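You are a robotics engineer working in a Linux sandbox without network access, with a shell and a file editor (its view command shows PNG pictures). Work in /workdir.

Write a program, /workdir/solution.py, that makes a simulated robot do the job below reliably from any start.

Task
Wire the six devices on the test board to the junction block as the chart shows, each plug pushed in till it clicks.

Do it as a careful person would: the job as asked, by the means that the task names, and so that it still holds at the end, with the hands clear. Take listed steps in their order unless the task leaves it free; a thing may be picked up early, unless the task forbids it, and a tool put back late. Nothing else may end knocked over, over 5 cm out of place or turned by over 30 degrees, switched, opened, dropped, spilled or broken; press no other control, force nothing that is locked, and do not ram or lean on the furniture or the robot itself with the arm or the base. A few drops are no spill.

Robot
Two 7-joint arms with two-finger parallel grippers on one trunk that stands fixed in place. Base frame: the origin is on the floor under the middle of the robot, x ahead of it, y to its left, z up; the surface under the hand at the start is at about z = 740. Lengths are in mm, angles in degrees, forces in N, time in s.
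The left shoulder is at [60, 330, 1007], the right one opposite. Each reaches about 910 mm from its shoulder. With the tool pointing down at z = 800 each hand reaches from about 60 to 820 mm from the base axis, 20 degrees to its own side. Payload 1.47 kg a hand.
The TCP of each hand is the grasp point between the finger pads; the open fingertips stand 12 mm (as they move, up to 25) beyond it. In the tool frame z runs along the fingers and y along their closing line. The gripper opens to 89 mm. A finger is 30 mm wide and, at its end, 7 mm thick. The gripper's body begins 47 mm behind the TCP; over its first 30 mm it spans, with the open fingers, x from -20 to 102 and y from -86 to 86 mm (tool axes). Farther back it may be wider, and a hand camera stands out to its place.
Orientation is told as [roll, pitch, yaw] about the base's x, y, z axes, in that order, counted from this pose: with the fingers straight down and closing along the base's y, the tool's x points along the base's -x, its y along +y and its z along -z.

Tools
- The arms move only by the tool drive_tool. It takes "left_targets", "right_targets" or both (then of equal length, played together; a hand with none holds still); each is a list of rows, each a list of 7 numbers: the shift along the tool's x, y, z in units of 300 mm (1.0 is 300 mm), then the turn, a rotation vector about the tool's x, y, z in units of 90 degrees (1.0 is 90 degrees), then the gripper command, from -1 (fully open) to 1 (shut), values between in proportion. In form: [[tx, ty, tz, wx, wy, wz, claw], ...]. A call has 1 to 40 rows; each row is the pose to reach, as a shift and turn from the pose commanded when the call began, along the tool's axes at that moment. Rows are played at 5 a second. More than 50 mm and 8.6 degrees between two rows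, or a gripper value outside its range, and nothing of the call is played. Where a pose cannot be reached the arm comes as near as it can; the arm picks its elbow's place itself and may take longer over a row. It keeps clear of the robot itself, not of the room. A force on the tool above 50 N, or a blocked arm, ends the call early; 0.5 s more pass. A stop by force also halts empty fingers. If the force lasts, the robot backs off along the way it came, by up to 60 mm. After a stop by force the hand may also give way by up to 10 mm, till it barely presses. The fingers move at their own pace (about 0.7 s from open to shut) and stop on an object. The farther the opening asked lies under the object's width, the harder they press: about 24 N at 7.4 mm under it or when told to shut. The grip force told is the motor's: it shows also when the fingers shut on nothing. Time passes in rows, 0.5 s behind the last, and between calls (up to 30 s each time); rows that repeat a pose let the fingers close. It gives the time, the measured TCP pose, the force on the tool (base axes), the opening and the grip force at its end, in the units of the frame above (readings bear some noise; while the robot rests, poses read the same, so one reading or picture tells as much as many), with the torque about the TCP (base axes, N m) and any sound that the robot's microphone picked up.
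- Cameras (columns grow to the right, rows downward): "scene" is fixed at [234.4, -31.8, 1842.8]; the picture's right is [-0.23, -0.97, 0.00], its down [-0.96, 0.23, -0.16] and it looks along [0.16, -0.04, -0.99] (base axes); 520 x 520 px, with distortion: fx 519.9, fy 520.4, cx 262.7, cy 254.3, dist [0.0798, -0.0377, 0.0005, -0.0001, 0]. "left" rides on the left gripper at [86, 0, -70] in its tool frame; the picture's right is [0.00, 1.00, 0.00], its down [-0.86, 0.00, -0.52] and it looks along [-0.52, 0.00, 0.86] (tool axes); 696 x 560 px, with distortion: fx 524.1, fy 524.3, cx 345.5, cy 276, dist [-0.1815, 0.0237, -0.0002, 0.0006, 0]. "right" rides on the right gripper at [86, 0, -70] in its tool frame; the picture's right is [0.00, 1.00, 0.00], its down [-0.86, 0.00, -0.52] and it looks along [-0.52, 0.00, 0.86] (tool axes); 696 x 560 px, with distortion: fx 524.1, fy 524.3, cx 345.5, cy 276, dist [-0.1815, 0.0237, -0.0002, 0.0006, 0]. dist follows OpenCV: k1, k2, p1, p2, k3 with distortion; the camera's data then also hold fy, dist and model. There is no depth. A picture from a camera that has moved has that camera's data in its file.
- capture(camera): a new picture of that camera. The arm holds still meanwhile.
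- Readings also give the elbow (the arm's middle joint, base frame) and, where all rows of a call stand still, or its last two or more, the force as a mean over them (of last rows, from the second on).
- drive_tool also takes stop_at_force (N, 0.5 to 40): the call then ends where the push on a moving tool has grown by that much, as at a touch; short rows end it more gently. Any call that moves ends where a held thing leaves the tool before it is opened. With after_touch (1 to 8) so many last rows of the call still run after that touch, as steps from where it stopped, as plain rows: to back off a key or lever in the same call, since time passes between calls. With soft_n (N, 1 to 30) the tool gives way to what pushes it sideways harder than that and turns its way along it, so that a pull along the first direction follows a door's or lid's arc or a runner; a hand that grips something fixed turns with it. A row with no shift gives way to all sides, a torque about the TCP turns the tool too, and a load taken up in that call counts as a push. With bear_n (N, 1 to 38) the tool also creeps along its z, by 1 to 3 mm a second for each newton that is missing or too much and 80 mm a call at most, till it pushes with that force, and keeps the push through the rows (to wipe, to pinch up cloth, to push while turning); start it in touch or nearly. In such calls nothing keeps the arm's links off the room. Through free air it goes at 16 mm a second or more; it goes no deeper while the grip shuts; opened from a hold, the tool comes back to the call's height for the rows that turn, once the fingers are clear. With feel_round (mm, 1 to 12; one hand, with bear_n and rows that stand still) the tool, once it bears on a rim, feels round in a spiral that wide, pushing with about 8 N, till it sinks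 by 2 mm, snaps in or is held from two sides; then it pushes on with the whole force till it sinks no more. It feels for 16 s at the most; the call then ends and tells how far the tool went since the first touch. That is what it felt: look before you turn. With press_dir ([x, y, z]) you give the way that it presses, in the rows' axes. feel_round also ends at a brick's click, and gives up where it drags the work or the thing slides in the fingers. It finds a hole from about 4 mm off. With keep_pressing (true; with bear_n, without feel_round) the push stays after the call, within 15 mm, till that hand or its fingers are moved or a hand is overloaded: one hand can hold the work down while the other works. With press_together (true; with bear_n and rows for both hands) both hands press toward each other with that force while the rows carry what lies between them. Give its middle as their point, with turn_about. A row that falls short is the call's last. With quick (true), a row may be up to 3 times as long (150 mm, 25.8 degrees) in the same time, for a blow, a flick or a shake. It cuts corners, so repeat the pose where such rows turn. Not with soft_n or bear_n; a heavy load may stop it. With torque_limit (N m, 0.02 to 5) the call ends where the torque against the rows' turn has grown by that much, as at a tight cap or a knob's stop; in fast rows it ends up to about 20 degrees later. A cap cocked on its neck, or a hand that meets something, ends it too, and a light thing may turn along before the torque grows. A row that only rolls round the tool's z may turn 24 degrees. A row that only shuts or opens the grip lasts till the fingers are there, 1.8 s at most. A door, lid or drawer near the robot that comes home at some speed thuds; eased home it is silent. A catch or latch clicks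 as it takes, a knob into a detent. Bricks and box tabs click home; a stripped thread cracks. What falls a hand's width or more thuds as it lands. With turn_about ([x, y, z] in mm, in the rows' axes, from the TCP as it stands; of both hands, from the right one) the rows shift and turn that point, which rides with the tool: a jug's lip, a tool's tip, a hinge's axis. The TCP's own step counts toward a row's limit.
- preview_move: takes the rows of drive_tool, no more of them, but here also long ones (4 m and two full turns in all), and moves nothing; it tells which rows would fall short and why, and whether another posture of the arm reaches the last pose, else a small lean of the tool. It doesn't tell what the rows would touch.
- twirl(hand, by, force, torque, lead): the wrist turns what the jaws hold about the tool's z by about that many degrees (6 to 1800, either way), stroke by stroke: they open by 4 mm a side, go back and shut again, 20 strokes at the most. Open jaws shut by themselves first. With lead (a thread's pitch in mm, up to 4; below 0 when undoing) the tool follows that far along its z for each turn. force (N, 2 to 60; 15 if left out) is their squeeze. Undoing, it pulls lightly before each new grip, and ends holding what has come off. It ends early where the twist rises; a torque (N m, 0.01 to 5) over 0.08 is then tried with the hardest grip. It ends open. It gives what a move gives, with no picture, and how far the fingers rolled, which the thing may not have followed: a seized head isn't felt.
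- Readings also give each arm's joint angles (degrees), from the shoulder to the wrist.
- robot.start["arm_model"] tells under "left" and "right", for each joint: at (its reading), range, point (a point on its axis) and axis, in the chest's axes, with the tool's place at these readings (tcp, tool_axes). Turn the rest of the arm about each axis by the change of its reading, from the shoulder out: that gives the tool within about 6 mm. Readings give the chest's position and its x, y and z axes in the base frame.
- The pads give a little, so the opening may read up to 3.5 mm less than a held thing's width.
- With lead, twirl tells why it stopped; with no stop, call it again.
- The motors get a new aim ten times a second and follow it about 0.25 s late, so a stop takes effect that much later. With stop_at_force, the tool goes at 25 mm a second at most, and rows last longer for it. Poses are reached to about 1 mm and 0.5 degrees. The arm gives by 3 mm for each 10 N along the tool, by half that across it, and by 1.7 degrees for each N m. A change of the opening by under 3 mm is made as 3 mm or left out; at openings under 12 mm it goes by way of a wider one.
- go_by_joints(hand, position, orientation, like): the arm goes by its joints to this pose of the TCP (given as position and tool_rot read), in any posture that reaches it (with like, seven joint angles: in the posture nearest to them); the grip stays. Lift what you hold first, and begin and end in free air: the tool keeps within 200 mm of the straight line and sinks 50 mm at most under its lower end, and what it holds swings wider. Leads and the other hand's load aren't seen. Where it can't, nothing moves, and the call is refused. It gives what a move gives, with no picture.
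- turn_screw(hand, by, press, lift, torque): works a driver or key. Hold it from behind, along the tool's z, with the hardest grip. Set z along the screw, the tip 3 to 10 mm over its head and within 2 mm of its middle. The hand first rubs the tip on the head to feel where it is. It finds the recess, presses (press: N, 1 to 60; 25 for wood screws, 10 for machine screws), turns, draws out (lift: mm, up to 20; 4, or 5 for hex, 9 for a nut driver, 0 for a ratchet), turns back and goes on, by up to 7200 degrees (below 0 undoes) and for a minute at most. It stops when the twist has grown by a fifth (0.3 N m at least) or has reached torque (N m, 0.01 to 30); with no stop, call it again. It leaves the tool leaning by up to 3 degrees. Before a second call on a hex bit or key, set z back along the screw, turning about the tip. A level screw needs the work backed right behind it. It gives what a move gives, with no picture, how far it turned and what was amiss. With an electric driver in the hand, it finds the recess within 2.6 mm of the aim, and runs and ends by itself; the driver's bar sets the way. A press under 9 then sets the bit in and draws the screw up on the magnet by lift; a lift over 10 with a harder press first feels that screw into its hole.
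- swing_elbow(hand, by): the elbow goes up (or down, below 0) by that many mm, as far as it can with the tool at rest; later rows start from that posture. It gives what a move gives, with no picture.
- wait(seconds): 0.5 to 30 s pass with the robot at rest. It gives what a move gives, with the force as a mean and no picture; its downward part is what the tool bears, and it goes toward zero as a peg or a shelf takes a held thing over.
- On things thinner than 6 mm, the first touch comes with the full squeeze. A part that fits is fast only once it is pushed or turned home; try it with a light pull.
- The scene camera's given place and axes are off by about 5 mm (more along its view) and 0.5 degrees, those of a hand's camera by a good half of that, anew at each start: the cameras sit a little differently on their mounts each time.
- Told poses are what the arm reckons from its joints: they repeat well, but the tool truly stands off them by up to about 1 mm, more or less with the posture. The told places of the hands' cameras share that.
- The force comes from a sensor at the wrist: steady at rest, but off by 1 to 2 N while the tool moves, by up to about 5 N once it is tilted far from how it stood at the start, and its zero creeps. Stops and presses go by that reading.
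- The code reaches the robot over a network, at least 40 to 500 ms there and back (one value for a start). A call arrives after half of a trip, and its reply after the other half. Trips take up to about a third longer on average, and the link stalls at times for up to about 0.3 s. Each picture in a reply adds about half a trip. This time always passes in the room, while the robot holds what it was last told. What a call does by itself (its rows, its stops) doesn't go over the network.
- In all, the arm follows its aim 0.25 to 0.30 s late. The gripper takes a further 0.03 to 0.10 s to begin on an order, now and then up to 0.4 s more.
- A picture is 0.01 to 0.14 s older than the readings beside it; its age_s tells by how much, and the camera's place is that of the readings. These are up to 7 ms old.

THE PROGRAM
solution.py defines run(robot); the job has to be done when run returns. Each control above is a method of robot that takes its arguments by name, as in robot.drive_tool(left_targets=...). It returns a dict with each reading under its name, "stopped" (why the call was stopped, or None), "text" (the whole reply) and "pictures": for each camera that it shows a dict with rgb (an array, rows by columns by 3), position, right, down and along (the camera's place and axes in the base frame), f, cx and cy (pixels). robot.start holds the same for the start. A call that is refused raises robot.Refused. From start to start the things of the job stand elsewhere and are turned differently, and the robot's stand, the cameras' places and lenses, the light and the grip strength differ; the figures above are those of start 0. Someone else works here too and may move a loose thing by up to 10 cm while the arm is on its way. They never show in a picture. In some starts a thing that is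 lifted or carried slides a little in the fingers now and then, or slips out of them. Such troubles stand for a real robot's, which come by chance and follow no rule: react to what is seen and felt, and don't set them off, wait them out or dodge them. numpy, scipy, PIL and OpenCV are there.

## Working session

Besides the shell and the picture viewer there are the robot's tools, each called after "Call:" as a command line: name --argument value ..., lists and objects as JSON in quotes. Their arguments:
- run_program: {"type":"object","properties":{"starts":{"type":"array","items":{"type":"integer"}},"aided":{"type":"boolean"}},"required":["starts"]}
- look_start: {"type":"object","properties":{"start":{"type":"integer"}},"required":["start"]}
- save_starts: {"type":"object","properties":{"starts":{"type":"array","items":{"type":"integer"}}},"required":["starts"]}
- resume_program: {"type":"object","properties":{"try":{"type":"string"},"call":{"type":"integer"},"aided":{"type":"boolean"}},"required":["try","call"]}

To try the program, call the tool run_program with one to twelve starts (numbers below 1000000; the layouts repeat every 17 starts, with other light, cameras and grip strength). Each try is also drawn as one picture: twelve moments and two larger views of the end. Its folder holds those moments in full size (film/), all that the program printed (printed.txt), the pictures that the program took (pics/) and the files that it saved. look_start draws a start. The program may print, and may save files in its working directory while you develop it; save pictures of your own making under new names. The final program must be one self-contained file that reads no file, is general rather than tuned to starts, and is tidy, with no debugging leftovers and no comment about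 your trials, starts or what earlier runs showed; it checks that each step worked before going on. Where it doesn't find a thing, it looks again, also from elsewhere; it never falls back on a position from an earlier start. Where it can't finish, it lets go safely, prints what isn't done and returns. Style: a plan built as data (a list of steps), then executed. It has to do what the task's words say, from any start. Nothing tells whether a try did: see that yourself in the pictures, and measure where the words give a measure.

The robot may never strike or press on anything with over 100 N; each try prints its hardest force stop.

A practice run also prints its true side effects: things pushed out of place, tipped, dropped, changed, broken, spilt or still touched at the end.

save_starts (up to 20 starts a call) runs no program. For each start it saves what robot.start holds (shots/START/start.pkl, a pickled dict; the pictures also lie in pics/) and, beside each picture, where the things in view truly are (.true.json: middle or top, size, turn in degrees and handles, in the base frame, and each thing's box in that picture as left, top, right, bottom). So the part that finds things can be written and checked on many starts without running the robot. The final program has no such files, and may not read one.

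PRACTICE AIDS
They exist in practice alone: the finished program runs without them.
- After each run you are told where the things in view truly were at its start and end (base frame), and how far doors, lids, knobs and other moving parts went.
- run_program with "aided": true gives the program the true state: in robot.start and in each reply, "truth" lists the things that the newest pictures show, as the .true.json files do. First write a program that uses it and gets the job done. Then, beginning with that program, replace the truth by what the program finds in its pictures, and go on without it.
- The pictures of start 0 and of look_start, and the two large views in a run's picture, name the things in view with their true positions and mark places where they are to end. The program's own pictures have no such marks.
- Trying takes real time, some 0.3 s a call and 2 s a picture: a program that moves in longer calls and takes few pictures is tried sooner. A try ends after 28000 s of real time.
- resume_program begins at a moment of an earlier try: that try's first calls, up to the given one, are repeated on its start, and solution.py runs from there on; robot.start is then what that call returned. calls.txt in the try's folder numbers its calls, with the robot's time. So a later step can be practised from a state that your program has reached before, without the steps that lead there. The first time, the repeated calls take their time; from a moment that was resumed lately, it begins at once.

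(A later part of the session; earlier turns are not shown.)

```bash
cd /workdir; cat src/40_hand.py src/45_ways.py
```

```text
# ---------------------------------------------------------------- the arms

class ArmModel:
    """An arm's kinematics, to foresee its postures and choose those that keep clear of the joints' ends."""

    def __init__(self, model, chest):
        self.rest = np.radians(model["at"])
        self.limits = np.radians(model["range"]).T
        self.points = np.array(model["point"]) + chest
        self.axes = np.array([unit(axis) for axis in model["axis"]])
        self.tcp = np.array(model["tcp"]) + chest
        self.tool = Rotation.from_matrix(np.transpose(model["tool_axes"])).as_matrix()
        self.shoulder = self.points[0]

    def forward(self, joints):
        """The joints' places and axes, the TCP and the tool's axes."""
        turns = Rotation.from_rotvec(self.axes * (joints - self.rest)[:, None]).as_matrix()
        turn, shift, points, axes = np.eye(3), np.zeros(3), [], []
        for point, axis, own_turn in zip(self.points, self.axes, turns):
            points.append(turn @ point + shift)
            axes.append(turn @ axis)
            shift = shift + turn @ (point - own_turn @ point)
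            turn = turn @ own_turn
        return np.array(points), np.array(axes), turn @ self.tcp + shift, turn @ self.tool

    def step(self, joints, aim, wish=np.zeros(7)):
        """The least change of the joints that takes the tool toward an aim, apart from a wished change."""
        points, axes, tcp, tool = self.forward(joints)
        jacobian = np.hstack([np.cross(axes, tcp - points) / 1000, axes]).T
        miss = np.append((aim.place - tcp) / 1000, Rotation.from_matrix(aim.axes @ tool.T).as_rotvec())
        change = jacobian.T @ np.linalg.solve(jacobian @ jacobian.T + 1e-4 * np.eye(6), miss - jacobian @ wish)
        return np.clip(joints + change + wish, *self.limits)

    def ease(self, joints, aim):
        """About how many degrees are left till a joint's end, or till the elbow or wrist comes low."""
        points, _, tcp, _ = self.forward(joints)
        return min(np.degrees(np.min(np.abs(joints - self.limits))), (points[3, 2] - TABLE_Z - 200.0) / 4.0,
                   (points[5, 2] - TABLE_Z - 80.0) / 3.0, 40.0 - 5.0 * np.linalg.norm(aim.place - tcp))

    def ease_along(self, joints, poses):
        """The least ease on a path; the arm follows it with the least change of its joints."""
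        least = self.ease(joints, poses[0])
        for start, end in zip(poses, poses[1:]):
            for share in np.linspace(0.0, 1.0, 2 + int(start.rows_to(end, 200.0)))[1:]:
                aim = start.toward(end, share)
                joints = self.step(self.step(joints, aim), aim)
                least = min(least, self.ease(joints, aim))
                if least <= 0.0:
                    return least
        return least

    def posture(self, pose, swivel):
        """Joint angles for a pose, with the wrist unwound and the elbow swivelled outward by an angle."""
        joints = np.radians([0.0, 40.0, 0.0, 90.0, 0.0, 50.0, 0.0])
        first = Pose(self.forward(joints)[2], 0.0, 0.0)
        for share in np.clip(np.linspace(-0.3, 1.2, 32), 0.0, 1.0):
            wish = 0.4 * (np.radians(swivel) - joints[2]) * np.eye(7)[2]
            joints = self.step(joints, first.toward(pose, share), wish)
        return self.step(joints, pose)

    def best_posture(self, poses):
        """The posture to begin a path in, and the least ease that it leads to."""
        best, most = None, -np.inf
        for swivel in (0.0, 45.0, -30.0, 70.0, 90.0, 110.0, 130.0):
            joints = self.posture(poses[0], swivel)
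            ease = min(self.ease_along(joints, poses), 20.0)
            if ease > most + 2.0:
                best, most = joints, ease
            if most >= 18.0:
                break
        return best, most


class Hand:
    """One arm with its gripper and camera."""

    def __init__(self, robot, side):
        self.robot, self.side = robot, side
        self.outward = 1.0 if side == "left" else -1.0
        self.arm = ArmModel(robot.start["arm_model"][side], np.array(robot.start["chest position"]))
        self.reply = robot.start
        self.mount_error = np.zeros(6)
        self.board = None
        self.opening = FULL_OPENING
        self.pose = Pose(self.place, 0.0, 0.0)
        self.resume_from_readings()

    def reading(self, name):
        return np.array(self.reply[f"{self.side}_{name}"])

    @property
    def place(self):
        return self.reading("position")

    @property
    def force(self):
        return self.reading("ft_force")

    @property
    def width(self):
        return float(self.reading("width"))

    @property
    def axes(self):
        return Rotation.from_euler("xyz", self.reading("tool_rot"), degrees=True).as_matrix() @ FINGERS_DOWN

    def resume_from_readings(self):
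        """Take the measured pose as the commanded one, as the robot does after a stop."""
        axes = self.aimed_axes = self.axes
        azimuth = self.pose.azimuth + wrap(azimuth_of(axes[:, 1]) + 90.0 - self.pose.azimuth)
        self.pose = Pose(self.place, azimuth, np.degrees(np.arctan2(axes[2, 0], -axes[2, 2])))

    def heading(self, point):
        return azimuth_of(point - self.arm.shoulder)

    def heard(self, sound):
        return any(line.startswith("heard") and sound in line for line in self.reply["text"].splitlines())

    def play(self, poses, **options):
        """Play poses as rows; True if all of them were played."""
        claw = 1.0 - 2.0 * self.opening / FULL_OPENING
        for first in range(0, len(poses), 40):
            part, back = poses[first:first + 40], self.aimed_axes.T
            rows = [[*(back @ (pose.place - self.pose.place) / 300.0),
                     *(Rotation.from_matrix(back @ pose.axes).as_rotvec(degrees=True) / 90.0), claw]
                    for pose in part]
            self.reply = self.robot.drive_tool(**{f"{self.side}_targets": np.array(rows).tolist()}, **options)
            self.pose, self.aimed_axes = part[-1], part[-1].axes
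            if self.reply["stopped"] or "out of reach" in self.reply["text"]:
                self.resume_from_readings()
                return False
        return True

    def path(self, waypoints, speed):
        """Rows through the waypoints at no more than this speed (mm/s), starting and ending gently."""
        corners = [self.pose, *waypoints]
        lengths = [max(start.rows_to(end, speed), 1e-3) for start, end in zip(corners, waypoints)]
        ends = np.cumsum([0.0, *lengths])
        count = int(np.ceil(ends[-1] + 2.0)) if ends[-1] > 0.5 else 1
        pace = np.minimum(np.minimum(np.arange(1, count + 1), np.arange(count, 0, -1)), 3.0)
        rows = []
        for along in np.cumsum(pace) / pace.sum() * ends[-1]:
            leg = min(np.searchsorted(ends, along) - 1, len(lengths) - 1)
            rows.append(corners[leg].toward(corners[leg + 1], (along - ends[leg]) / lengths[leg]))
        return rows

    def move(self, *waypoints, speed=220.0, opening=None, settle=0):
        """Go through the waypoints and rest for some rows; it is a Trouble not to arrive."""
        if opening is not None:
            self.opening = opening
        if not self.play(self.path(waypoints, speed) + [waypoints[-1]] * settle):
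            raise Trouble(f"the {self.side} hand did not arrive ({self.reply['stopped'] or 'out of reach'})")

    def touch(self, goal, force):
        """Creep toward the goal; True if something is met on the way."""
        return not self.play(self.path([goal], 25.0), stop_at_force=force)

    def grip(self, opening):
        """Set the fingers and tell the opening that they came to."""
        self.opening = opening
        self.play([self.pose])
        return self.width

    def swing_to(self, pose, *ahead):
        """Go through free air by the joints, into a posture that suits the poses ahead."""
        orientation = Rotation.from_matrix(pose.axes @ FINGERS_DOWN.T).as_euler("xyz", degrees=True)
        joints, _ = self.arm.best_posture([pose, *ahead])
        self.reply = self.robot.go_by_joints(hand=self.side, position=pose.place.tolist(),
                                             orientation=orientation.tolist(), like=np.degrees(joints).tolist())
        self.pose = pose
        self.resume_from_readings()

    def prepare(self, *ahead):
        """Change the posture where the present one would not do for the poses ahead."""
        path = [self.pose, *ahead]
        ease = self.arm.ease_along(np.radians(self.reading("joint angles")), path)
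        if ease < 12.0 and self.arm.best_posture(path)[1] > ease + 3.0:
            self.swing_to(*path)

    def rise(self):
        if self.place[2] < TRAVEL_Z - 10.0:
            self.move(self.pose.at_height(TRAVEL_Z))

    def park(self):
        rest = Pose(np.array([380.0, self.outward * 540.0, TABLE_Z + 330.0]), self.outward * 20.0, CAMERA_LEAN)
        if np.linalg.norm(self.place - rest.place) > 20.0:
            self.rise()
            self.swing_to(rest)

    def picture(self):
        return self.robot.capture(camera=self.side)["pictures"][self.side]

    def look(self):
        return View(self.picture(), self.mount_error, self.width)


# ---------------------------------------------------------------- grips and ways

# The fingers take a plug at a slant, with the camera on the side of its cable. Raising the
# fingers by a right angle then stands the plug on its nose, and the wrist stays clear of the table.
PICK_TILT, PLUG_IN_TILT, CARRY_TILT = -20.0, 70.0, 50.0
NOSE_IN_TOOL = np.array([-26.9, 0.0, 33.1])
GRIP_OPENING, RELEASE_OPENING = 28.0, 21.0
SEAT_DEPTH = 10.0
# At this height a lead's second plug hangs clear of the table, so far ahead of the TCP.
HANGING_Z, HANGING_AHEAD = TABLE_Z + 470.0, 70.0
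# The lower rim of the camera and of the gripper's body, in the tool's axes.
GRIPPER_RIM = np.array([(x, y, -47.0) for x, half in ((102.0, 25.0), (60.0, 25.0), (20.0, 60.0), (-20.0, 60.0))
                        for y in (-half, 0.0, half)])


def nose_at(place, azimuth, tilt=PLUG_IN_TILT):
    """The pose that has the held plug's nose at a place."""
    return Pose(place - tool_axes(azimuth, tilt) @ NOSE_IN_TOOL, azimuth, tilt)


@dataclass
class Grip:
    """A way for a hand to take a lying plug: the tool's tilt, and its turn from the plug's azimuth."""
    hand: Hand
    tilt: float = PICK_TILT
    turn: float = 180.0

    def pose(self, plug):
        """The fingers round the plug's body, with their lowest corner just on the table."""
        heading = self.hand.heading(plug.middle)
        azimuth = heading + wrap(plug.azimuth + self.turn - heading)
        sine, cosine = np.sin(np.radians(abs(self.tilt))), np.cos(np.radians(self.tilt))
        to_axis = FINGER_REACH - (PLUG_RADIUS - FINGER_HALF_WIDTH * sine) / cosine
        return Pose(plug.middle - 3.7 * level(plug.azimuth) - to_axis * tool_axes(azimuth, self.tilt)[:, 2],
                    azimuth, self.tilt)

    def way(self, plug):
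        pose = self.pose(plug)
        return [pose.shifted(130.0 * UP), pose, pose.shifted(100.0 * UP)]

    def close_look(self, plug, distance=280.0):
        heading = self.hand.heading(plug.middle)
        azimuth = heading + np.clip(self.pose(plug).azimuth - heading, -130.0, 130.0)
        return looking_at(plug.middle, distance, azimuth, 20.0)

    def hits(self, board, plug):
        """Whether the gripper would meet the devices or the plugs in them."""
        pose = self.pose(plug)
        ahead, left, up = board.from_base(pose.place + GRIPPER_RIM @ pose.axes.T).T
        return np.any((ahead > -40.0) & (ahead < PLATE_BACK) & (np.abs(left) < PLATE_END) & (up < 100.0))


def way_in(hand, socket):
    """Poses of approach, hover, seat and retreat; the tool is turned outward to ease the wrist."""
    azimuth = hand.board.yaw + hand.outward * (20.0 if socket in PORTS else 30.0)
    mouth = hand.board.socket(socket)
    seat = nose_at(mouth - SEAT_DEPTH * UP, azimuth)
    back = seat.shifted(-28.0 * seat.axes[:, 2])
    return [nose_at(mouth + 100.0 * UP, azimuth, CARRY_TILT), nose_at(mouth + 30.0 * UP, azimuth), seat, back,
            Pose(back.place + 120.0 * UP, azimuth, CARRY_TILT)]


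def hanging_over(spot, azimuth, tilt):
    return Pose(spot - HANGING_AHEAD * level(azimuth), azimuth, tilt).at_height(HANGING_Z)


def way_up(hand, place, link):
    """Poses that lift a lead from a place till it hangs free, and bring it in front of its port."""
    ahead, left, _ = hand.board.from_base(place)
    spots = hand.board.to_base([[np.clip(ahead, -190.0, -130.0), left, 0.0],
                                [-170.0, SOCKETS[link.port][1] + link.side * 30.0, 0.0]])
    return [hanging_over(spot, hand.heading(spot) + hand.outward * 30.0, CAMERA_LEAN) for spot in spots]


def way_to_lay(hand, tail, link):
    """Poses that stand the hanging plug on its nose and tip it over, so that it lies like the tail."""
    over = hanging_over(tail.middle + PLUG_HALF_LENGTH * level(tail.azimuth),
                        way_in(hand, link.port)[0].azimuth, CARRY_TILT)
    return [over, over.shifted(-50.0 * UP), over.shifted(-110.0 * level(tail.azimuth) - 190.0 * UP)]


def usual_tail(board, link):
    """Where a lead's second plug is best laid: aside of the port, toward the device."""
    return Plug(board.to_base([-180.0, SOCKETS[link.port][1] + link.side * 150.0, PLUG_RADIUS]),
                board.yaw + link.side * 125.0, link.colour)


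# ---------------------------------------------------------------- handling a plug

def close_on(grip, plug, leeway):
    """Feel for the table beside a plug and shut the fingers; they may stop high or wide by the leeway."""
    hand, pose = grip.hand, grip.pose(plug)
    hand.move(pose.shifted(130.0 * UP), pose.shifted(14.0 * UP), opening=GRIP_OPENING, settle=1)
    if not hand.touch(pose.shifted(-4.0 * UP), 3.0) or hand.place[2] > pose.place[2] + leeway:
        raise Trouble("the fingers did not come down on the table")
    hand.play([hand.pose.shifted(0.6 * UP)])
    if not -2.0 < hand.grip(0.0) - 2 * PLUG_RADIUS < leeway:
        raise Trouble("the fingers did not close on a plug")


def set_down(grip, plug):
    """Lay the held plug on the table like the given one, and let go."""
    hand, pose = grip.hand, grip.pose(plug)
    hand.move(pose.at_height(hand.place[2]), pose.shifted(18.0 * UP), speed=150.0)
    hand.touch(pose.shifted(-4.0 * UP), 3.0)
    hand.play([hand.pose.shifted(1.0 * UP)])
    hand.grip(GRIP_OPENING)
    hand.rise()


def push_home(hand, mouth):
    """Push the held plug into the socket under it till it clicks.

    The arm gives way along the tool's x, so the push is built up against that, and in steps,
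    each of which also yields to the sideways force.
    """
    azimuth, free = hand.pose.azimuth, hand.force

    def nose():
        return hand.place + hand.axes @ NOSE_IN_TOOL

    hand.touch(nose_at(mouth - SEAT_DEPTH * UP, azimuth), 4.0)
    for push in (7.0, 12.0, 17.0, 21.0, 24.0, 27.0, 30.0):
        force = hand.force - free
        shift = 0.35 * force * [1.0, 1.0, 0.0] - 0.8 * (push - force[2]) * hand.pose.axes[:, 0]
        hand.play([hand.pose.shifted(shift)] * 2)
        if hand.heard("snap") or (nose()[2] > mouth[2] - 1.5 and hand.force[2] - free[2] > 5.0):
            break
    clicked = hand.heard("snap")
    hand.play([nose_at(nose(), azimuth)] * 2)
    return clicked


def plug_in(hand, socket):
    approach, hover, seat, back, away = way_in(hand, socket)
    hand.move(approach, speed=150.0)
    hand.prepare(hover, seat, back, away)
    hand.move(hover, speed=150.0, settle=1)
    ring = find_ring(hand.look(), hand.board.socket(socket), 3.0)
    mouth = hand.board.socket(socket) if ring is None else ring
    log("RING", socket, None if ring is None else (ring - hand.board.socket(socket)).round(1))
    for ahead in (0.0, 2.5, -2.5):
        aim = mouth + ahead * level(seat.azimuth)
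        hand.move(nose_at(aim + 8.0 * UP, seat.azimuth), speed=80.0, settle=2)
        if push_home(hand, aim):
            hand.grip(RELEASE_OPENING)
            hand.move(back.shifted(hand.pose.place - seat.place), away, speed=150.0)
            return
    hand.move(hover, approach)
    raise Trouble(f"the plug did not click into the {socket}")
```

```bash
cd /workdir; cat src/50_job.py; cat dev.py e2.py mk.sh off.py mont.py
```

```text
# ---------------------------------------------------------------- the steps

class Job:
    """The state of the work, and the steps that a plan is made of."""

    def __init__(self, robot):
        self.hands = [Hand(robot, side) for side in ("left", "right")]
        self.board = self.table = None
        self.links = []
        self.tails = {}
        self.seated = set()

    def hand_on(self, side):
        return self.hands[0 if side > 0.0 else 1]

    def bring(self, hand, pose, *ahead):
        """Bring an empty hand to a pose in free air, with the other hand out of its way."""
        self.hand_on(-hand.outward).park()
        hand.rise()
        hand.swing_to(pose.at_height(max(pose.place[2], TRAVEL_Z)), pose, *ahead)
        if pose.place[2] < TRAVEL_Z or hand.opening < FULL_OPENING:
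            hand.move(pose, opening=FULL_OPENING, settle=0 if hand.opening == FULL_OPENING else 3)

    def park(self):
        for hand in self.hands:
            hand.park()

    # ------------------------------------------------------------ getting to know the place

    def find_board(self):
        for y in (-1.0, -200.0, 200.0):
            hand = self.hand_on(y)
            self.bring(hand, looking_at(np.array([560.0, y, TABLE_Z]), 420.0))
            self.board = find_board([hand.look()])
            if self.board:
                return
        raise Trouble("the junction block is not in view")

    def calibrate(self, hand):
        """Look at the sockets from several sides, to learn how the camera sits on its mount."""
        pictures = []
        poses = [looking_at(self.board.to_base([0.0, hand.outward * left, 45.0]), distance,
                            hand.outward * azimuth, tilt)
                 for left, distance, azimuth, tilt in ((60, 240, -65, 20), (160, 240, 65, 20),
                                                       (220, 230, 20, 31), (110, 210, 20, 60))]
        self.bring(hand, *poses)
        pictures.append(hand.picture())
        for pose in poses[1:]:
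            hand.move(pose)
            pictures.append(hand.picture())
        hand.mount_error, hand.board = fit_mount(pictures, self.board)
        self.board = hand.board

    def read_chart(self):
        foot, facing, hand = self.board.to_base([PLATE_BACK + 70.0, 0.0, 0.0]), 0.0, self.hands[0]
        for last in (False, False, True):
            self.bring(hand, looking_at(foot + 20.0 * UP, 460.0, facing / 2, 68.0))
            view = hand.look()
            foot, facing = find_chart(view, self.board)
            try:
                self.links = read_chart(view, foot, facing)
                return
            except Trouble:
                hand = self.hand_on(foot[1])
                if last:
                    raise

    def survey(self):
        """Map the table in front of the board."""
        self.table = self.table or TableMap(self.board)
        for ahead, left in ((-170, 420), (-200, 140), (-200, -140), (-170, -420)):
            hand = self.hand_on(left)
            self.bring(hand, looking_at(self.board.to_base([ahead, left, 0.0]), 440.0, 0.0, 20.0))
            self.table.update(hand.look())

    # ------------------------------------------------------------ picking up

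    def awkwardness(self, grip, plug):
        """Zero where the gripper is free to take a plug; more the more is in its way."""
        return self.table.crowding(plug) + 1.0 * grip.hits(self.board, plug)

    def look_again(self, hand, plug, *ahead):
        """See a plug from close by, where it lay or was laid."""
        others = [other for other in self.table.plugs if other is not plug and other.colour == plug.colour]
        self.bring(hand, Grip(hand).close_look(plug), *ahead)
        seen = [other for other in self.table.update(hand.look()) if other.colour == plug.colour]
        if seen:
            gaps = [[min(new.gap_to(old), 150.0) for new in seen] for old in (plug, *others)]
            olds, news = linear_sum_assignment(np.array(gaps) - 150.0)
            if olds[0] == 0 and gaps[0][news[0]] < 150.0:
                found = seen[news[0]]
                log("FOUND", (found.middle - plug.middle).round(), round(wrap(found.azimuth - plug.azimuth)), len(seen), 'crowd', self.table.crowding(found), 'hits', Grip(hand).hits(self.board, found))
                return found
        raise Trouble(f"the {plug.colour} plug is not where it was")

    def free_place(self, hand, wish):
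        """A place near the wished one where a plug lies free and can be picked up."""
        spots = grid(wish.middle, 130, 130, 10.0).reshape(-1, 3)
        spots = spots[self.board.from_base(spots)[:, 0] < -110.0]
        choices = []
        for turn in (0.0, -30.0, 30.0, -60.0, 60.0, -100.0, 100.0, -140.0, 140.0):
            azimuth = wish.azimuth + turn
            room = np.min([self.table.room(spots + along * level(azimuth)) for along in (-35.0, 0.0, 25.0)], axis=0)
            costs = 0.08 * np.linalg.norm(spots - wish.middle, axis=1) + 0.1 * abs(turn) - np.minimum(room, 38.0)
            choices += [(costs[i], replace(wish, middle=spots[i], azimuth=azimuth)) for i in np.argsort(costs)[:30]]
        grip = Grip(hand)
        for _, plug in sorted(choices, key=lambda choice: choice[0]):
            if not grip.hits(self.board, plug) and abs(grip.pose(plug).azimuth - hand.heading(plug.middle)) < 140.0:
                return plug
        raise Trouble("there is no free place on the table")

    def shift(self, hand, plug):
        """Take a plug by any grip that fits, and lay it where it can be taken for plugging in."""
        place = self.free_place(hand, plug)
        for tilt, turn in ((0.0, 180.0), (0.0, 0.0), (20.0, 180.0), (20.0, 0.0)):
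            grip = Grip(hand, tilt, turn)
            way = [*grip.way(plug), *grip.way(place)]
            if (not grip.hits(self.board, plug) and abs(way[0].azimuth - way[-1].azimuth) < 180.0
                    and hand.arm.best_posture(way)[1] > 5.0):
                log("SHIFT", plug.middle, plug.azimuth, place.middle, place.azimuth, tilt, turn)
                hand.prepare(*way)
                close_on(grip, plug, 7.0)
                self.table.plugs.remove(plug)
                hand.move(way[2].shifted(-40.0 * UP))
                set_down(grip, place)
                return place
        raise Trouble(f"the {plug.colour} plug cannot be reached")

    def pick_up(self, hand, plug, *ahead):
        """Take a plug for plugging in; where it lies awkwardly, shift it first."""
        grip = Grip(hand)
        for _ in range(4):
            plug = self.look_again(hand, plug, *grip.way(plug), *ahead)
            if self.awkwardness(grip, plug) < 0.03 and hand.arm.best_posture(grip.way(plug))[1] > 5.0:
                hand.prepare(*grip.way(plug), *ahead)
                close_on(grip, plug, 2.5)
                self.table.plugs.remove(plug)
                hand.move(grip.way(plug)[-1])
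                return plug
            plug = self.shift(hand, plug)
        raise Trouble(f"the {plug.colour} plug does not lie free")

    # ------------------------------------------------------------ wiring

    def choose_plug(self, link):
        """The loose plug of a link's colour, and the hand, that are easiest to begin with."""
        tail = usual_tail(self.board, link)
        choices = [(5.0 * self.awkwardness(Grip(hand), plug) - 0.001 * self.board.from_base(plug.middle)[0]
                    + 0.0005 * np.linalg.norm(plug.middle - tail.middle)
                    + 0.0005 * np.linalg.norm(plug.middle - hand.arm.shoulder), hand, plug)
                   for hand in self.hands for plug in self.table.plugs if plug.colour == link.colour]
        least, best = np.inf, None
        for cost, hand, plug in sorted(choices, key=lambda choice: choice[0]):
            if cost < least:
                ahead = [*way_up(hand, plug.middle, link), *way_to_lay(hand, tail, link), *way_in(hand, link.port)]
                cost += 0.1 * np.clip(12.0 - hand.arm.best_posture(Grip(hand).way(plug) + ahead)[1], 0.0, 60.0)
                if cost < least:
                    least, best = cost, (hand, plug, ahead)
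        if best is None:
            raise Trouble(f"no loose {link.colour} lead is in view")
        log("CHOOSE", link, best[0].side, best[1].middle, least)
        return best

    def lay_tail(self, hand, link):
        """Lift the held lead till it hangs free, and lay its other plug on a bare spot."""
        above, before_port = way_up(hand, hand.place, link)
        hand.move(above, speed=150.0)
        hand.move(before_port, speed=150.0)
        self.table.update(hand.look())
        tail = usual_tail(self.board, link)
        spots = grid(tail.middle, 60, 110, 5.0).reshape(-1, 3)
        room = np.min([self.table.room(spots + along * level(tail.azimuth)) for along in (-25.0, 0.0, 25.0)], axis=0)
        best = np.argmax(np.minimum(room, 60.0) - 0.08 * np.linalg.norm(spots - tail.middle, axis=1))
        tail.middle = spots[best]
        log("LAY", tail.middle, room[best])
        way = way_to_lay(hand, tail, link)
        hand.prepare(*way, *way_in(hand, link.port))
        hand.move(way[0], speed=120.0)
        hand.move(*way[1:], speed=120.0)
        self.tails[link.port] = tail

    def first_end(self, link):
        hand, plug, ahead = self.choose_plug(link)
        self.pick_up(hand, plug, *ahead)
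        self.lay_tail(hand, link)
        plug_in(hand, link.port)
        self.seated.add(link.port)

    def second_end(self, link):
        hand = self.hand_on(link.side)
        self.pick_up(hand, self.tails[link.port], *way_in(hand, link.device))
        plug_in(hand, link.device)
        self.seated.add(link.device)


def run(robot):
    job = Job(robot)
    job.find_board()
    for hand in job.hands[::-1]:
        job.calibrate(hand)
    job.read_chart()
    job.survey()
    for link in sorted(job.links, key=lambda link: abs(SOCKETS[link.device][1])):
        job.first_end(link)
        job.second_end(link)
    job.park()


# ---- dev instrumentation
np.set_printoptions(suppress=True,precision=1,linewidth=200)
import pickle,sys,time
T0=time.time()
LOG=open('log.txt','w')
def log(*a): print(*a,file=LOG,flush=True)
class Spy:
    def __init__(s,r): s.r=r; s.start=r.start; s.Refused=r.Refused; s.n=0; s.truth=r.start.get('truth'); s.pics=[]; s.last=r.start
    def __getattr__(s,name):
        f=getattr(s.r,name)
        def g(**kw):
            s.n+=1
            fr=sys._getframe(1); who=[]
            while fr and len(who)<3:
                if fr.f_code.co_name not in('play','move','picture','look','<listcomp>','<genexpr>','<lambda>'): who.append(fr.f_code.co_name)
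                fr=fr.f_back
            who='<'.join(who[:2])
            try: r=f(**kw)
            except s.Refused as e: log(s.n,who,name,'REFUSED',e); raise
            if name=='capture':
                pic=r['pictures'][kw['camera']]
                cv2.imwrite(f'c{s.n}.png',pic['rgb'][...,::-1])
                pickle.dump(dict({k:v for k,v in pic.items() if k!='rgb'},truth=r.get('truth',s.truth),who=who,cam=kw['camera'],reading={k:v for k,v in s.last.items() if k not in('pictures','truth')}),open(f'c{s.n}.pkl','wb'))
                log(s.n,who,'capture',kw['camera'])
                if 'lay_tail' in who:
                    v=View(pic)
                    for t in r.get('truth',[]):
                        q=(np.array(t['centre'])-v.place)@v.axes
                        if 'plug' in t['name'] and t['centre'][2]>755 and q[2]>200 and np.abs(q[:2]).max()<90: log('HANG',q,t['centre'])
                return r
            if name=='preview_move': log(s.n,who,'preview',r['text']); return r
            s.last=r
            if 'truth' in r: s.truth=r['truth']
            extra=[l[:150] for l in r['text'].split('\n') if not l.startswith(('t:','left_','right_','chest','left joints','right joints'))]
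            for h in('left','right'):
                if kw.get('hand')==h or h+'_targets' in kw:
                    log(s.n,who,h[0].upper(),f"t{r['t']:.0f}/{time.time()-T0:.0f}",np.array(r[h+'_position']),np.round(r[h+'_tool_rot']).astype(int),'F',np.array(r[h+'_ft_force']),'w',r[h+'_width'],'j',np.round(r[h+'_joint angles']).astype(int),extra or '')
            if name=='wait': log(s.n,who,'wait',r['left_ft_force'],r['right_ft_force'],extra or '')
            return r
        return g
_run=run
def run(robot): _run(Spy(robot))

_run0=run
def run(robot):
    try: _run0(robot)
    except Exception as e:
        import traceback; tb=traceback.extract_tb(e.__traceback__); print('EXC',repr(e),[(f.name,f.line[:60]) for f in tb[-3:]])
    robot.capture(camera='scene')
#!/bin/bash
# mk.sh [experiment.py] : dev build ; mk.sh final : plain build
cd /workdir
if [ "$1" = final ]; then cat src/*.py > solution.py; else cat src/*.py $1 dev.py > solution.py; fi
cat src/*.py > sol.py; python3 -m py_compile solution.py
import pickle,cv2,numpy as np,glob
np.set_printoptions(suppress=True,precision=2,linewidth=200)
def load(run,n):
    p=pickle.load(open(f'/workdir/runs/{run}/c{n}.pkl','rb'))
    if 'pictures' in p: return list(p['pictures'].values())[0]
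    p['rgb']=cv2.imread(f'/workdir/runs/{run}/c{n}.png')[...,::-1].copy(); return p
def caps(run): return sorted(int(f.split('/c')[-1][:-4]) for f in glob.glob(f'/workdir/runs/{run}/c*.pkl'))
def gam(im,g=.7): return (255*(np.clip(im,0,255)/255.)**g).astype(np.uint8)
def save(im,f='/workdir/tmp/a.png'): cv2.imwrite(f,np.ascontiguousarray(im[...,::-1]) if im.ndim==3 else im)
import sys,cv2,numpy as np
# mont.py cols scale files...
n=int(sys.argv[1]); sc=float(sys.argv[2]); ims=[]
for f in sys.argv[3:]:
    im=cv2.imread(f); o=np.zeros((560,696,3),np.uint8); k=min(696/im.shape[1],560/im.shape[0]); im=cv2.resize(im,None,fx=k,fy=k,interpolation=cv2.INTER_AREA)[:560,:696]; o[:im.shape[0],:im.shape[1]]=im
    o=(255*(o/255.)**.75).astype(np.uint8)
    o=cv2.resize(o,None,fx=sc,fy=sc,interpolation=cv2.INTER_AREA); cv2.putText(o,f.split('/')[-1][:-4],(3,14),0,.5,(0,255,255),1); ims.append(o)
while len(ims)%n: ims.append(ims[0]*0)
cv2.imwrite('/workdir/tmp/a.png',np.vstack([np.hstack(ims[i:i+n]) for i in range(0,len(ims),n)]))
```

```bash
cd /workdir; for s in 7 10 0 1 2 3; do echo == $s; ls runs/011_start$s | tr '\n' ' ' ; echo; grep -E "FOUND|CHOOSE|LAY|HANG|RING|SHIFT" runs/011_start$s/log.txt | cut -c1-200; tail -2 runs/011_start$s/log.txt | cut -c1-200; ls -la --time-style=full-iso runs/011_start$s/calls.txt; done; ls runs/011_start7/film runs/011_start7/pics | head -50
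```

```text
== 7
c10.pkl c10.png c12.pkl c12.png c17.pkl c17.png c19.pkl c19.png c21.pkl c21.png c23.pkl c23.png c26.pkl c26.png c28.pkl c28.png c3.pkl c3.png c30.pkl c30.png c33.pkl c33.png c35.pkl c35.png c38.pkl c38.png c46.pkl c46.png c51.pkl c51.png c6.pkl c6.png c64.pkl c64.png c65.pkl c65.png c8.pkl c8.png calls.txt film film.png log.txt pics printed.txt solution.py 
CHOOSE Link(device='tag scanner', colour='grey', port='port 1') right [439.1 -57.3 747.5] 0.4713898717730653
FOUND [ 1. -0.  0.] -1 4 crowd 0.0 hits False
HANG [-45.9 -38.4 509.8] [393.0, 10.0, 804.0]
LAY [372.6  99.9 747.7] 60.625618
RING port 1 [ 0.4 -0.4  0. ]
64 look_again<pick_up capture left
65 run<run capture scene
-rw-r--r-- 1 agent agent 1329 1970-01-01 00:00:00.000000000 +0000 runs/011_start7/calls.txt
== 10
c10.pkl c10.png c12.pkl c12.png c17.pkl c17.png c19.pkl c19.png c21.pkl c21.png c23.pkl c23.png c26.pkl c26.png c29.pkl c29.png c3.pkl c3.png c32.pkl c32.png c34.pkl c34.png c37.pkl c37.png c39.pkl c39.png c43.pkl c43.png c44.pkl c44.png c6.pkl c6.png c8.pkl c8.png calls.txt film film.png log.txt pics printed.txt solution.py 
CHOOSE Link(device='tag scanner', colour='grey', port='port 1') left [366.8 311.4 747.5] 0.4401971733854435
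43 look_again<pick_up capture left
44 run<run capture scene
-rw-r--r-- 1 agent agent 893 1970-01-01 00:00:00.000000000 +0000 runs/011_start10/calls.txt
== 0
c10.pkl c10.png c12.pkl c12.png c17.pkl c17.png c19.pkl c19.png c21.pkl c21.png c23.pkl c23.png c26.pkl c26.png c28.pkl c28.png c3.pkl c3.png c30.pkl c30.png c33.pkl c33.png c35.pkl c35.png c38.pkl c38.png c46.pkl c46.png c51.pkl c51.png c6.pkl c6.png c67.pkl c67.png c68.pkl c68.png c8.pkl c8.png calls.txt film film.png log.txt pics printed.txt solution.py 
CHOOSE Link(device='tag scanner', colour='grey', port='port 1') right [455.1 -90.2 747.5] 0.48361048239389137
FOUND [0. 0. 0.] -1 4 crowd 0.0 hits False
HANG [ 49.1 -44.4 514.3] [416.0, -80.0, 798.0]
LAY [432.1  45.2 747. ] 46.76002
RING port 1 [-0.4  0.2  0. ]
67 look_again<pick_up capture left
68 run<run capture scene
-rw-r--r-- 1 agent agent 1411 1970-01-01 00:00:00.000000000 +0000 runs/011_start0/calls.txt
== 1
c10.pkl c10.png c12.pkl c12.png c17.pkl c17.png c19.pkl c19.png c21.pkl c21.png c23.pkl c23.png c26.pkl c26.png c28.pkl c28.png c3.pkl c3.png c30.pkl c30.png c33.pkl c33.png c35.pkl c35.png c39.pkl c39.png c47.pkl c47.png c52.pkl c52.png c6.pkl c6.png c63.pkl c63.png c64.pkl c64.png c8.pkl c8.png calls.txt film film.png log.txt pics printed.txt solution.py 
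CHOOSE Link(device='tag scanner', colour='grey', port='port 1') left [334.  109.7 747.5] 0.4658132514253123
FOUND [ 2. -0.  0.] -1 4 crowd 0.0 hits False
HANG [-66.1 -75.1 503.1] [398.0, 178.0, 810.0]
LAY [323.3 226.1 747.1] 59.910122
RING port 1 [0.3 0.1 0. ]
63 look_again<pick_up capture left
64 run<run capture scene
-rw-r--r-- 1 agent agent 1307 1970-01-01 00:00:00.000000000 +0000 runs/011_start1/calls.txt
== 2
c10.pkl c10.png c12.pkl c12.png c17.pkl c17.png c19.pkl c19.png c21.pkl c21.png c23.pkl c23.png c26.pkl c26.png c28.pkl c28.png c3.pkl c3.png c30.pkl c30.png c33.pkl c33.png c35.pkl c35.png c38.pkl c38.png c46.pkl c46.png c51.pkl c51.png c6.pkl c6.png c8.pkl c8.png c83.pkl c83.png calls.txt film film.png log.txt pics printed.txt solution.py 
CHOOSE Link(device='tag scanner', colour='grey', port='port 1') right [455.  -53.9 747.5] 0.4649388357483688
FOUND [1. 1. 0.] -1 4 crowd 0.0 hits False
HANG [ -7.7 -39.2 512.8] [403.0, -23.0, 801.0]
LAY [329.4  85.7 746.9] 23.885529
RING port 1 [0.  0.1 0. ]
82 plug_in<first_end R t128/218 [560.5 -61.7 921.7] [  0  50 160] F [ 0.7  0.4 -0.7] w 14.5 j [ 21  12  20 121 -76  47 116] 
83 run<run capture scene
-rw-r--r-- 1 agent agent 1725 1970-01-01 00:00:00.000000000 +0000 runs/011_start2/calls.txt
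== 3
c10.pkl c10.png c12.pkl c12.png c17.pkl c17.png c19.pkl c19.png c21.pkl c21.png c23.pkl c23.png c26.pkl c26.png c28.pkl c28.png c3.pkl c3.png c30.pkl c30.png c33.pkl c33.png c35.pkl c35.png c39.pkl c39.png c47.pkl c47.png c52.pkl c52.png c6.pkl c6.png c63.pkl c63.png c64.pkl c64.png c8.pkl c8.png calls.txt film film.png log.txt pics printed.txt solution.py 
CHOOSE Link(device='tag scanner', colour='grey', port='port 1') left [446.3 130.6 747.5] 0.434285405262517
FOUND [-0.  0.  0.] -1 2 crowd 0.0 hits False
HANG [ 27.1   6.7 509.7] [357.0, 90.0, 804.0]
LAY [397.5 205.8 748. ] 33.885143
RING port 1 [0.4 0.9 0. ]
63 look_again<pick_up capture left
64 run<run capture scene
-rw-r--r-- 1 agent agent 1317 1970-01-01 00:00:00.000000000 +0000 runs/011_start3/calls.txt
runs/011_start7/film:
00_0s.png
01_15s.png
02_22s.png
03_35s.png
04_49s.png
05_56s.png
06_68s.png
07_76s.png
08_88s.png
09_98s.png
10_105s.png
11_109s.png

runs/011_start7/pics:
000_left.json
000_left.png
000_right.json
000_right.png
000_scene.json
000_scene.png
004_right.json
004_right.png
007_right.json
007_right.png
010_right.json
010_right.png
012_right.json
012_right.png
014_right.json
014_right.png
021_left.json
021_left.png
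024_left.json
024_left.png
026_left.json
026_left.png
028_left.json
028_left.png
032_left.json
032_left.png
034_left.json
034_left.png
037_left.json
037_left.png
040_right.json
040_right.png
043_right.json
043_right.png
047_right.json
```

View /workdir/runs/011_start7/film.png

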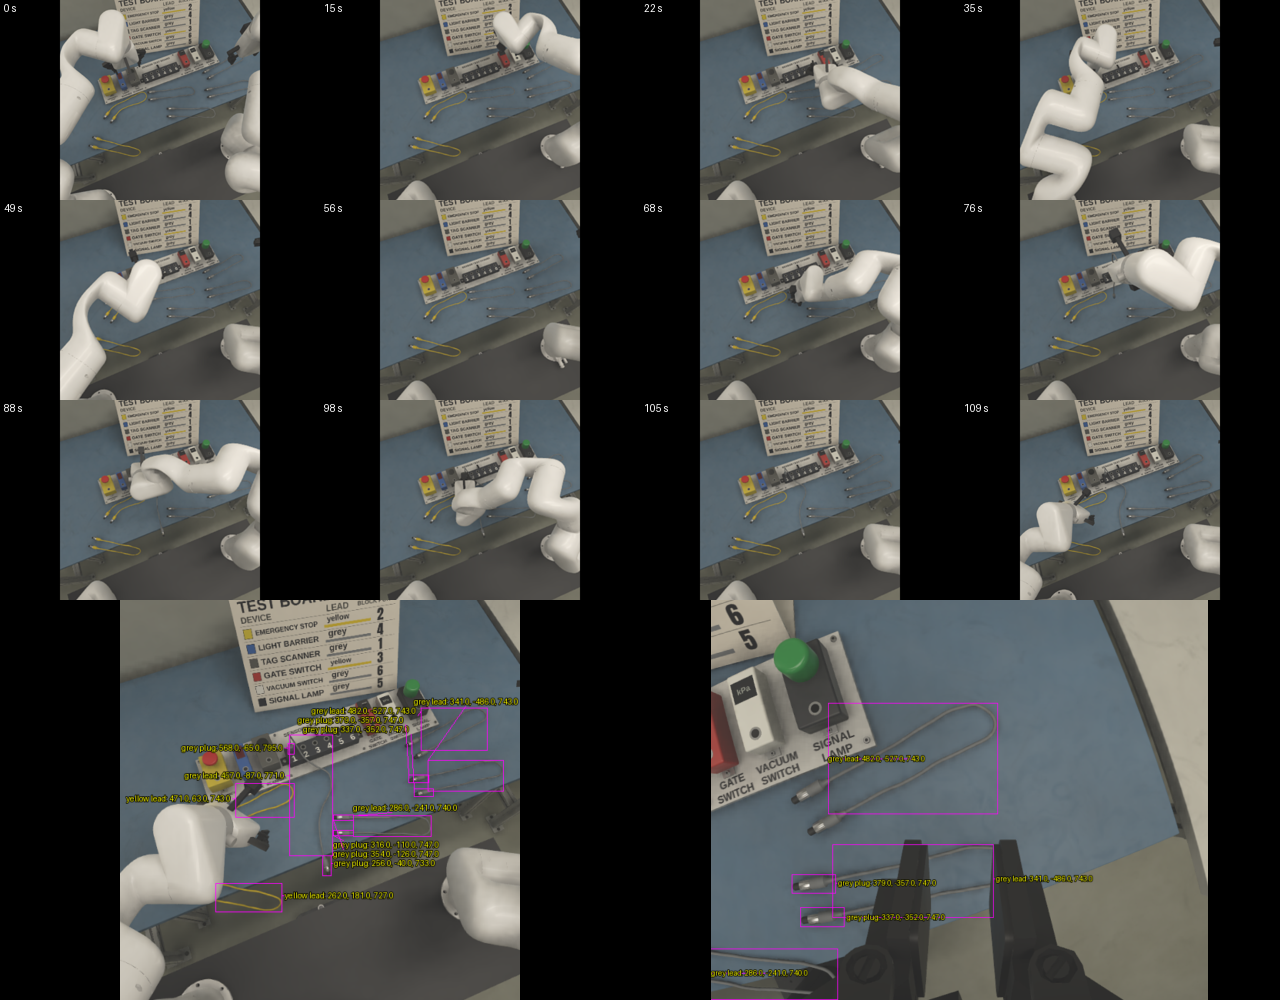

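```bash
cd /workdir; sed -n '36,70p' runs/011_start7/log.txt | cut -c1-220; python3 mont.py 3 0.62 runs/011_start7/c{38,46,51,64,65}.png runs/011_start0/c67.png runs/011_start10/c43.png runs/011_start1/c63.png runs/011_start3/c63.png
```

```text
CHOOSE Link(device='tag scanner', colour='grey', port='port 1') right [439.1 -57.3 747.5] 0.4713898717730653
36 swing_to<bring R t62/86 [439.5 -53.5 930.2] [ 0 20 86] F [-0.3  0.3  1. ] w 88.8 j [ 42  13   1 106 -14  76 142] 
37 bring<look_again R t63/87 [439.4 -54.5 927.3] [ 0 20 85] F [-0.2  0.3  1. ] w 88.8 j [ 42  14   1 106 -14  76 142] 
38 look_again<pick_up capture right
FOUND [ 1. -0.  0.] -1 4 crowd 0.0 hits False
39 close_on<pick_up R t66/93 [437.  -69.5 782.7] [  0 -20  76] F [ 0.5 -0.6 -0.5] w 27.6 j [ 33  13   1 140  47  18  94] 
40 touch<close_on R t68/94 [437.7 -69.2 768.3] [  0 -20  76] F [ 0.5 -0.8  0. ] w 27.6 j [ 32  15   2 139  50  16  91] ["stopped in row 6 (right hand): the force on the tool changed by as much as was asked; the commanded
41 close_on<pick_up R t69/96 [436.5 -68.9 768.2] [  0 -20  76] F [ 0.5 -0.7 -0.2] w 27.6 j [ 32  15   3 139  50  16  91] 
42 grip<close_on R t70/97 [436.2 -69.1 769. ] [  0 -20  76] F [ 0.5 -0.6 -0.6] w 14.8 j [ 32  15   2 140  50  16  91] 
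43 pick_up<first_end R t72/101 [435.9 -68.6 868.4] [  0 -20  76] F [ 0.2 -0.7 -0.8] w 14.8 j [ 35  -1  -3 140  29  29 111] 
44 lay_tail<first_end R t76/113 [ 364.8  -74.6 1209.1] [   0   31 -176] F [-0.3  0.3 -1.1] w 14.8 j [ 48 -30   3 115 -21  74  48] 
45 lay_tail<first_end R t78/116 [ 327.4  -49.1 1209.9] [   0   31 -169] F [ 0.   0.3 -0.8] w 14.8 j [ 50 -32   6 116 -19  74  47] 
46 lay_tail<first_end capture right
HANG [-45.9 -38.4 509.8] [393.0, 10.0, 804.0]
LAY [372.6  99.9 747.7] 60.625618
47 lay_tail<first_end R t82/128 [ 291.8  144.4 1209.4] [  0  50 160] F [-0.4  1.2 -0.5] w 14.8 j [ 57  19  40  69 -61 112 102] 
48 lay_tail<first_end R t85/136 [ 354.7   54.  1019.5] [  0  50 160] F [-0.4  1.3 -0.2] w 14.8 j [ 40   1  34 118 -53  74 115] 
49 plug_in<first_end R t88/143 [559.  -63.7 920.5] [  0  50 160] F [-0.6  1.3  0. ] w 14.8 j [ 23  12  17 122 -76  46 116] 
50 plug_in<first_end R t89/148 [545.8 -58.2 845.3] [  0  70 160] F [-0.3  2.  -0.2] w 14.8 j [  34   26   16  125 -102   68  147] 
51 plug_in<first_end capture right
RING port 1 [ 0.4 -0.4  0. ]
52 plug_in<first_end R t91/154 [546.5 -59.  823.8] [  0  70 160] F [-0.3  2.2 -0.1] w 14.8 j [  34   30   15  124 -103   68  150] 
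53 touch<push_home R t93/157 [546.9 -59.  813.8] [  0  70 160] F [ 0.4  2.6 -3.2] w 14.8 j [  34   31   15  123 -104   69  151] ["stopped in row 5 (right hand): the force on the tool changed by as much as was asked; the 
54 push_home<plug_in R t94/160 [546.4 -58.9 812.8] [ -1  71 159] F [-0.2 -0.1  6.9] w 14.8 j [  35   32   15  123 -104   70  152] 
55 push_home<plug_in R t95/162 [546.  -59.  811.7] [ -1  71 158] F [-1.4  0.  11.9] w 14.8 j [  35   32   15  123 -104   70  152] 
56 push_home<plug_in R t96/163 [545.6 -58.8 810.5] [ -2  72 158] F [ 1.5  0.4 15.1] w 14.8 j [  35   33   15  123 -105   71  153] 
57 push_home<plug_in R t97/166 [545.6 -58.8 806.6] [ -2  72 158] F [ 1.1  0.5 15.7] w 14.8 j [  35   33   15  123 -105   71  153] ['heard: snap']
58 push_home<plug_in R t98/168 [546.4 -58.9 807.1] [  0  70 160] F [ 1.9  3.  -5.2] w 14.8 j [  34   32   15  123 -105   69  152] 
59 grip<plug_in R t99/170 [546.5 -58.8 807.2] [  0  70 160] F [-0.5  2.1 -0.2] w 20.4 j [  34   32   15  123 -104   69  152] 
60 plug_in<first_end R t101/173 [522.  -49.6 936.6] [  0  50 160] F [-0.5  1.3  0. ] w 20.4 j [ 25   7  20 126 -72  49 115] 
61 swing_to<park R t105/177 [ 379.3 -540.1 1069.8] [  0  31 160] F [-0.1  0.7  0.1] w 20.4 j [-30 -42  -6 147   6  45 -18] 
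62 swing_to<bring L t107/179 [370.6 102.4 930. ] [  0  20 125] F [0.3 0.4 0.3] w 88.8 j [ 32 -26   2 154  15  34 -32] 
63 bring<look_again L t108/180 [371.1 103.3 926.9] [  0  20 125] F [0.4 0.1 0.1] w 88.8 j [ 32 -26   2 155  15  33 -32] 
64 look_again<pick_up capture left
65 run<run capture scene
```

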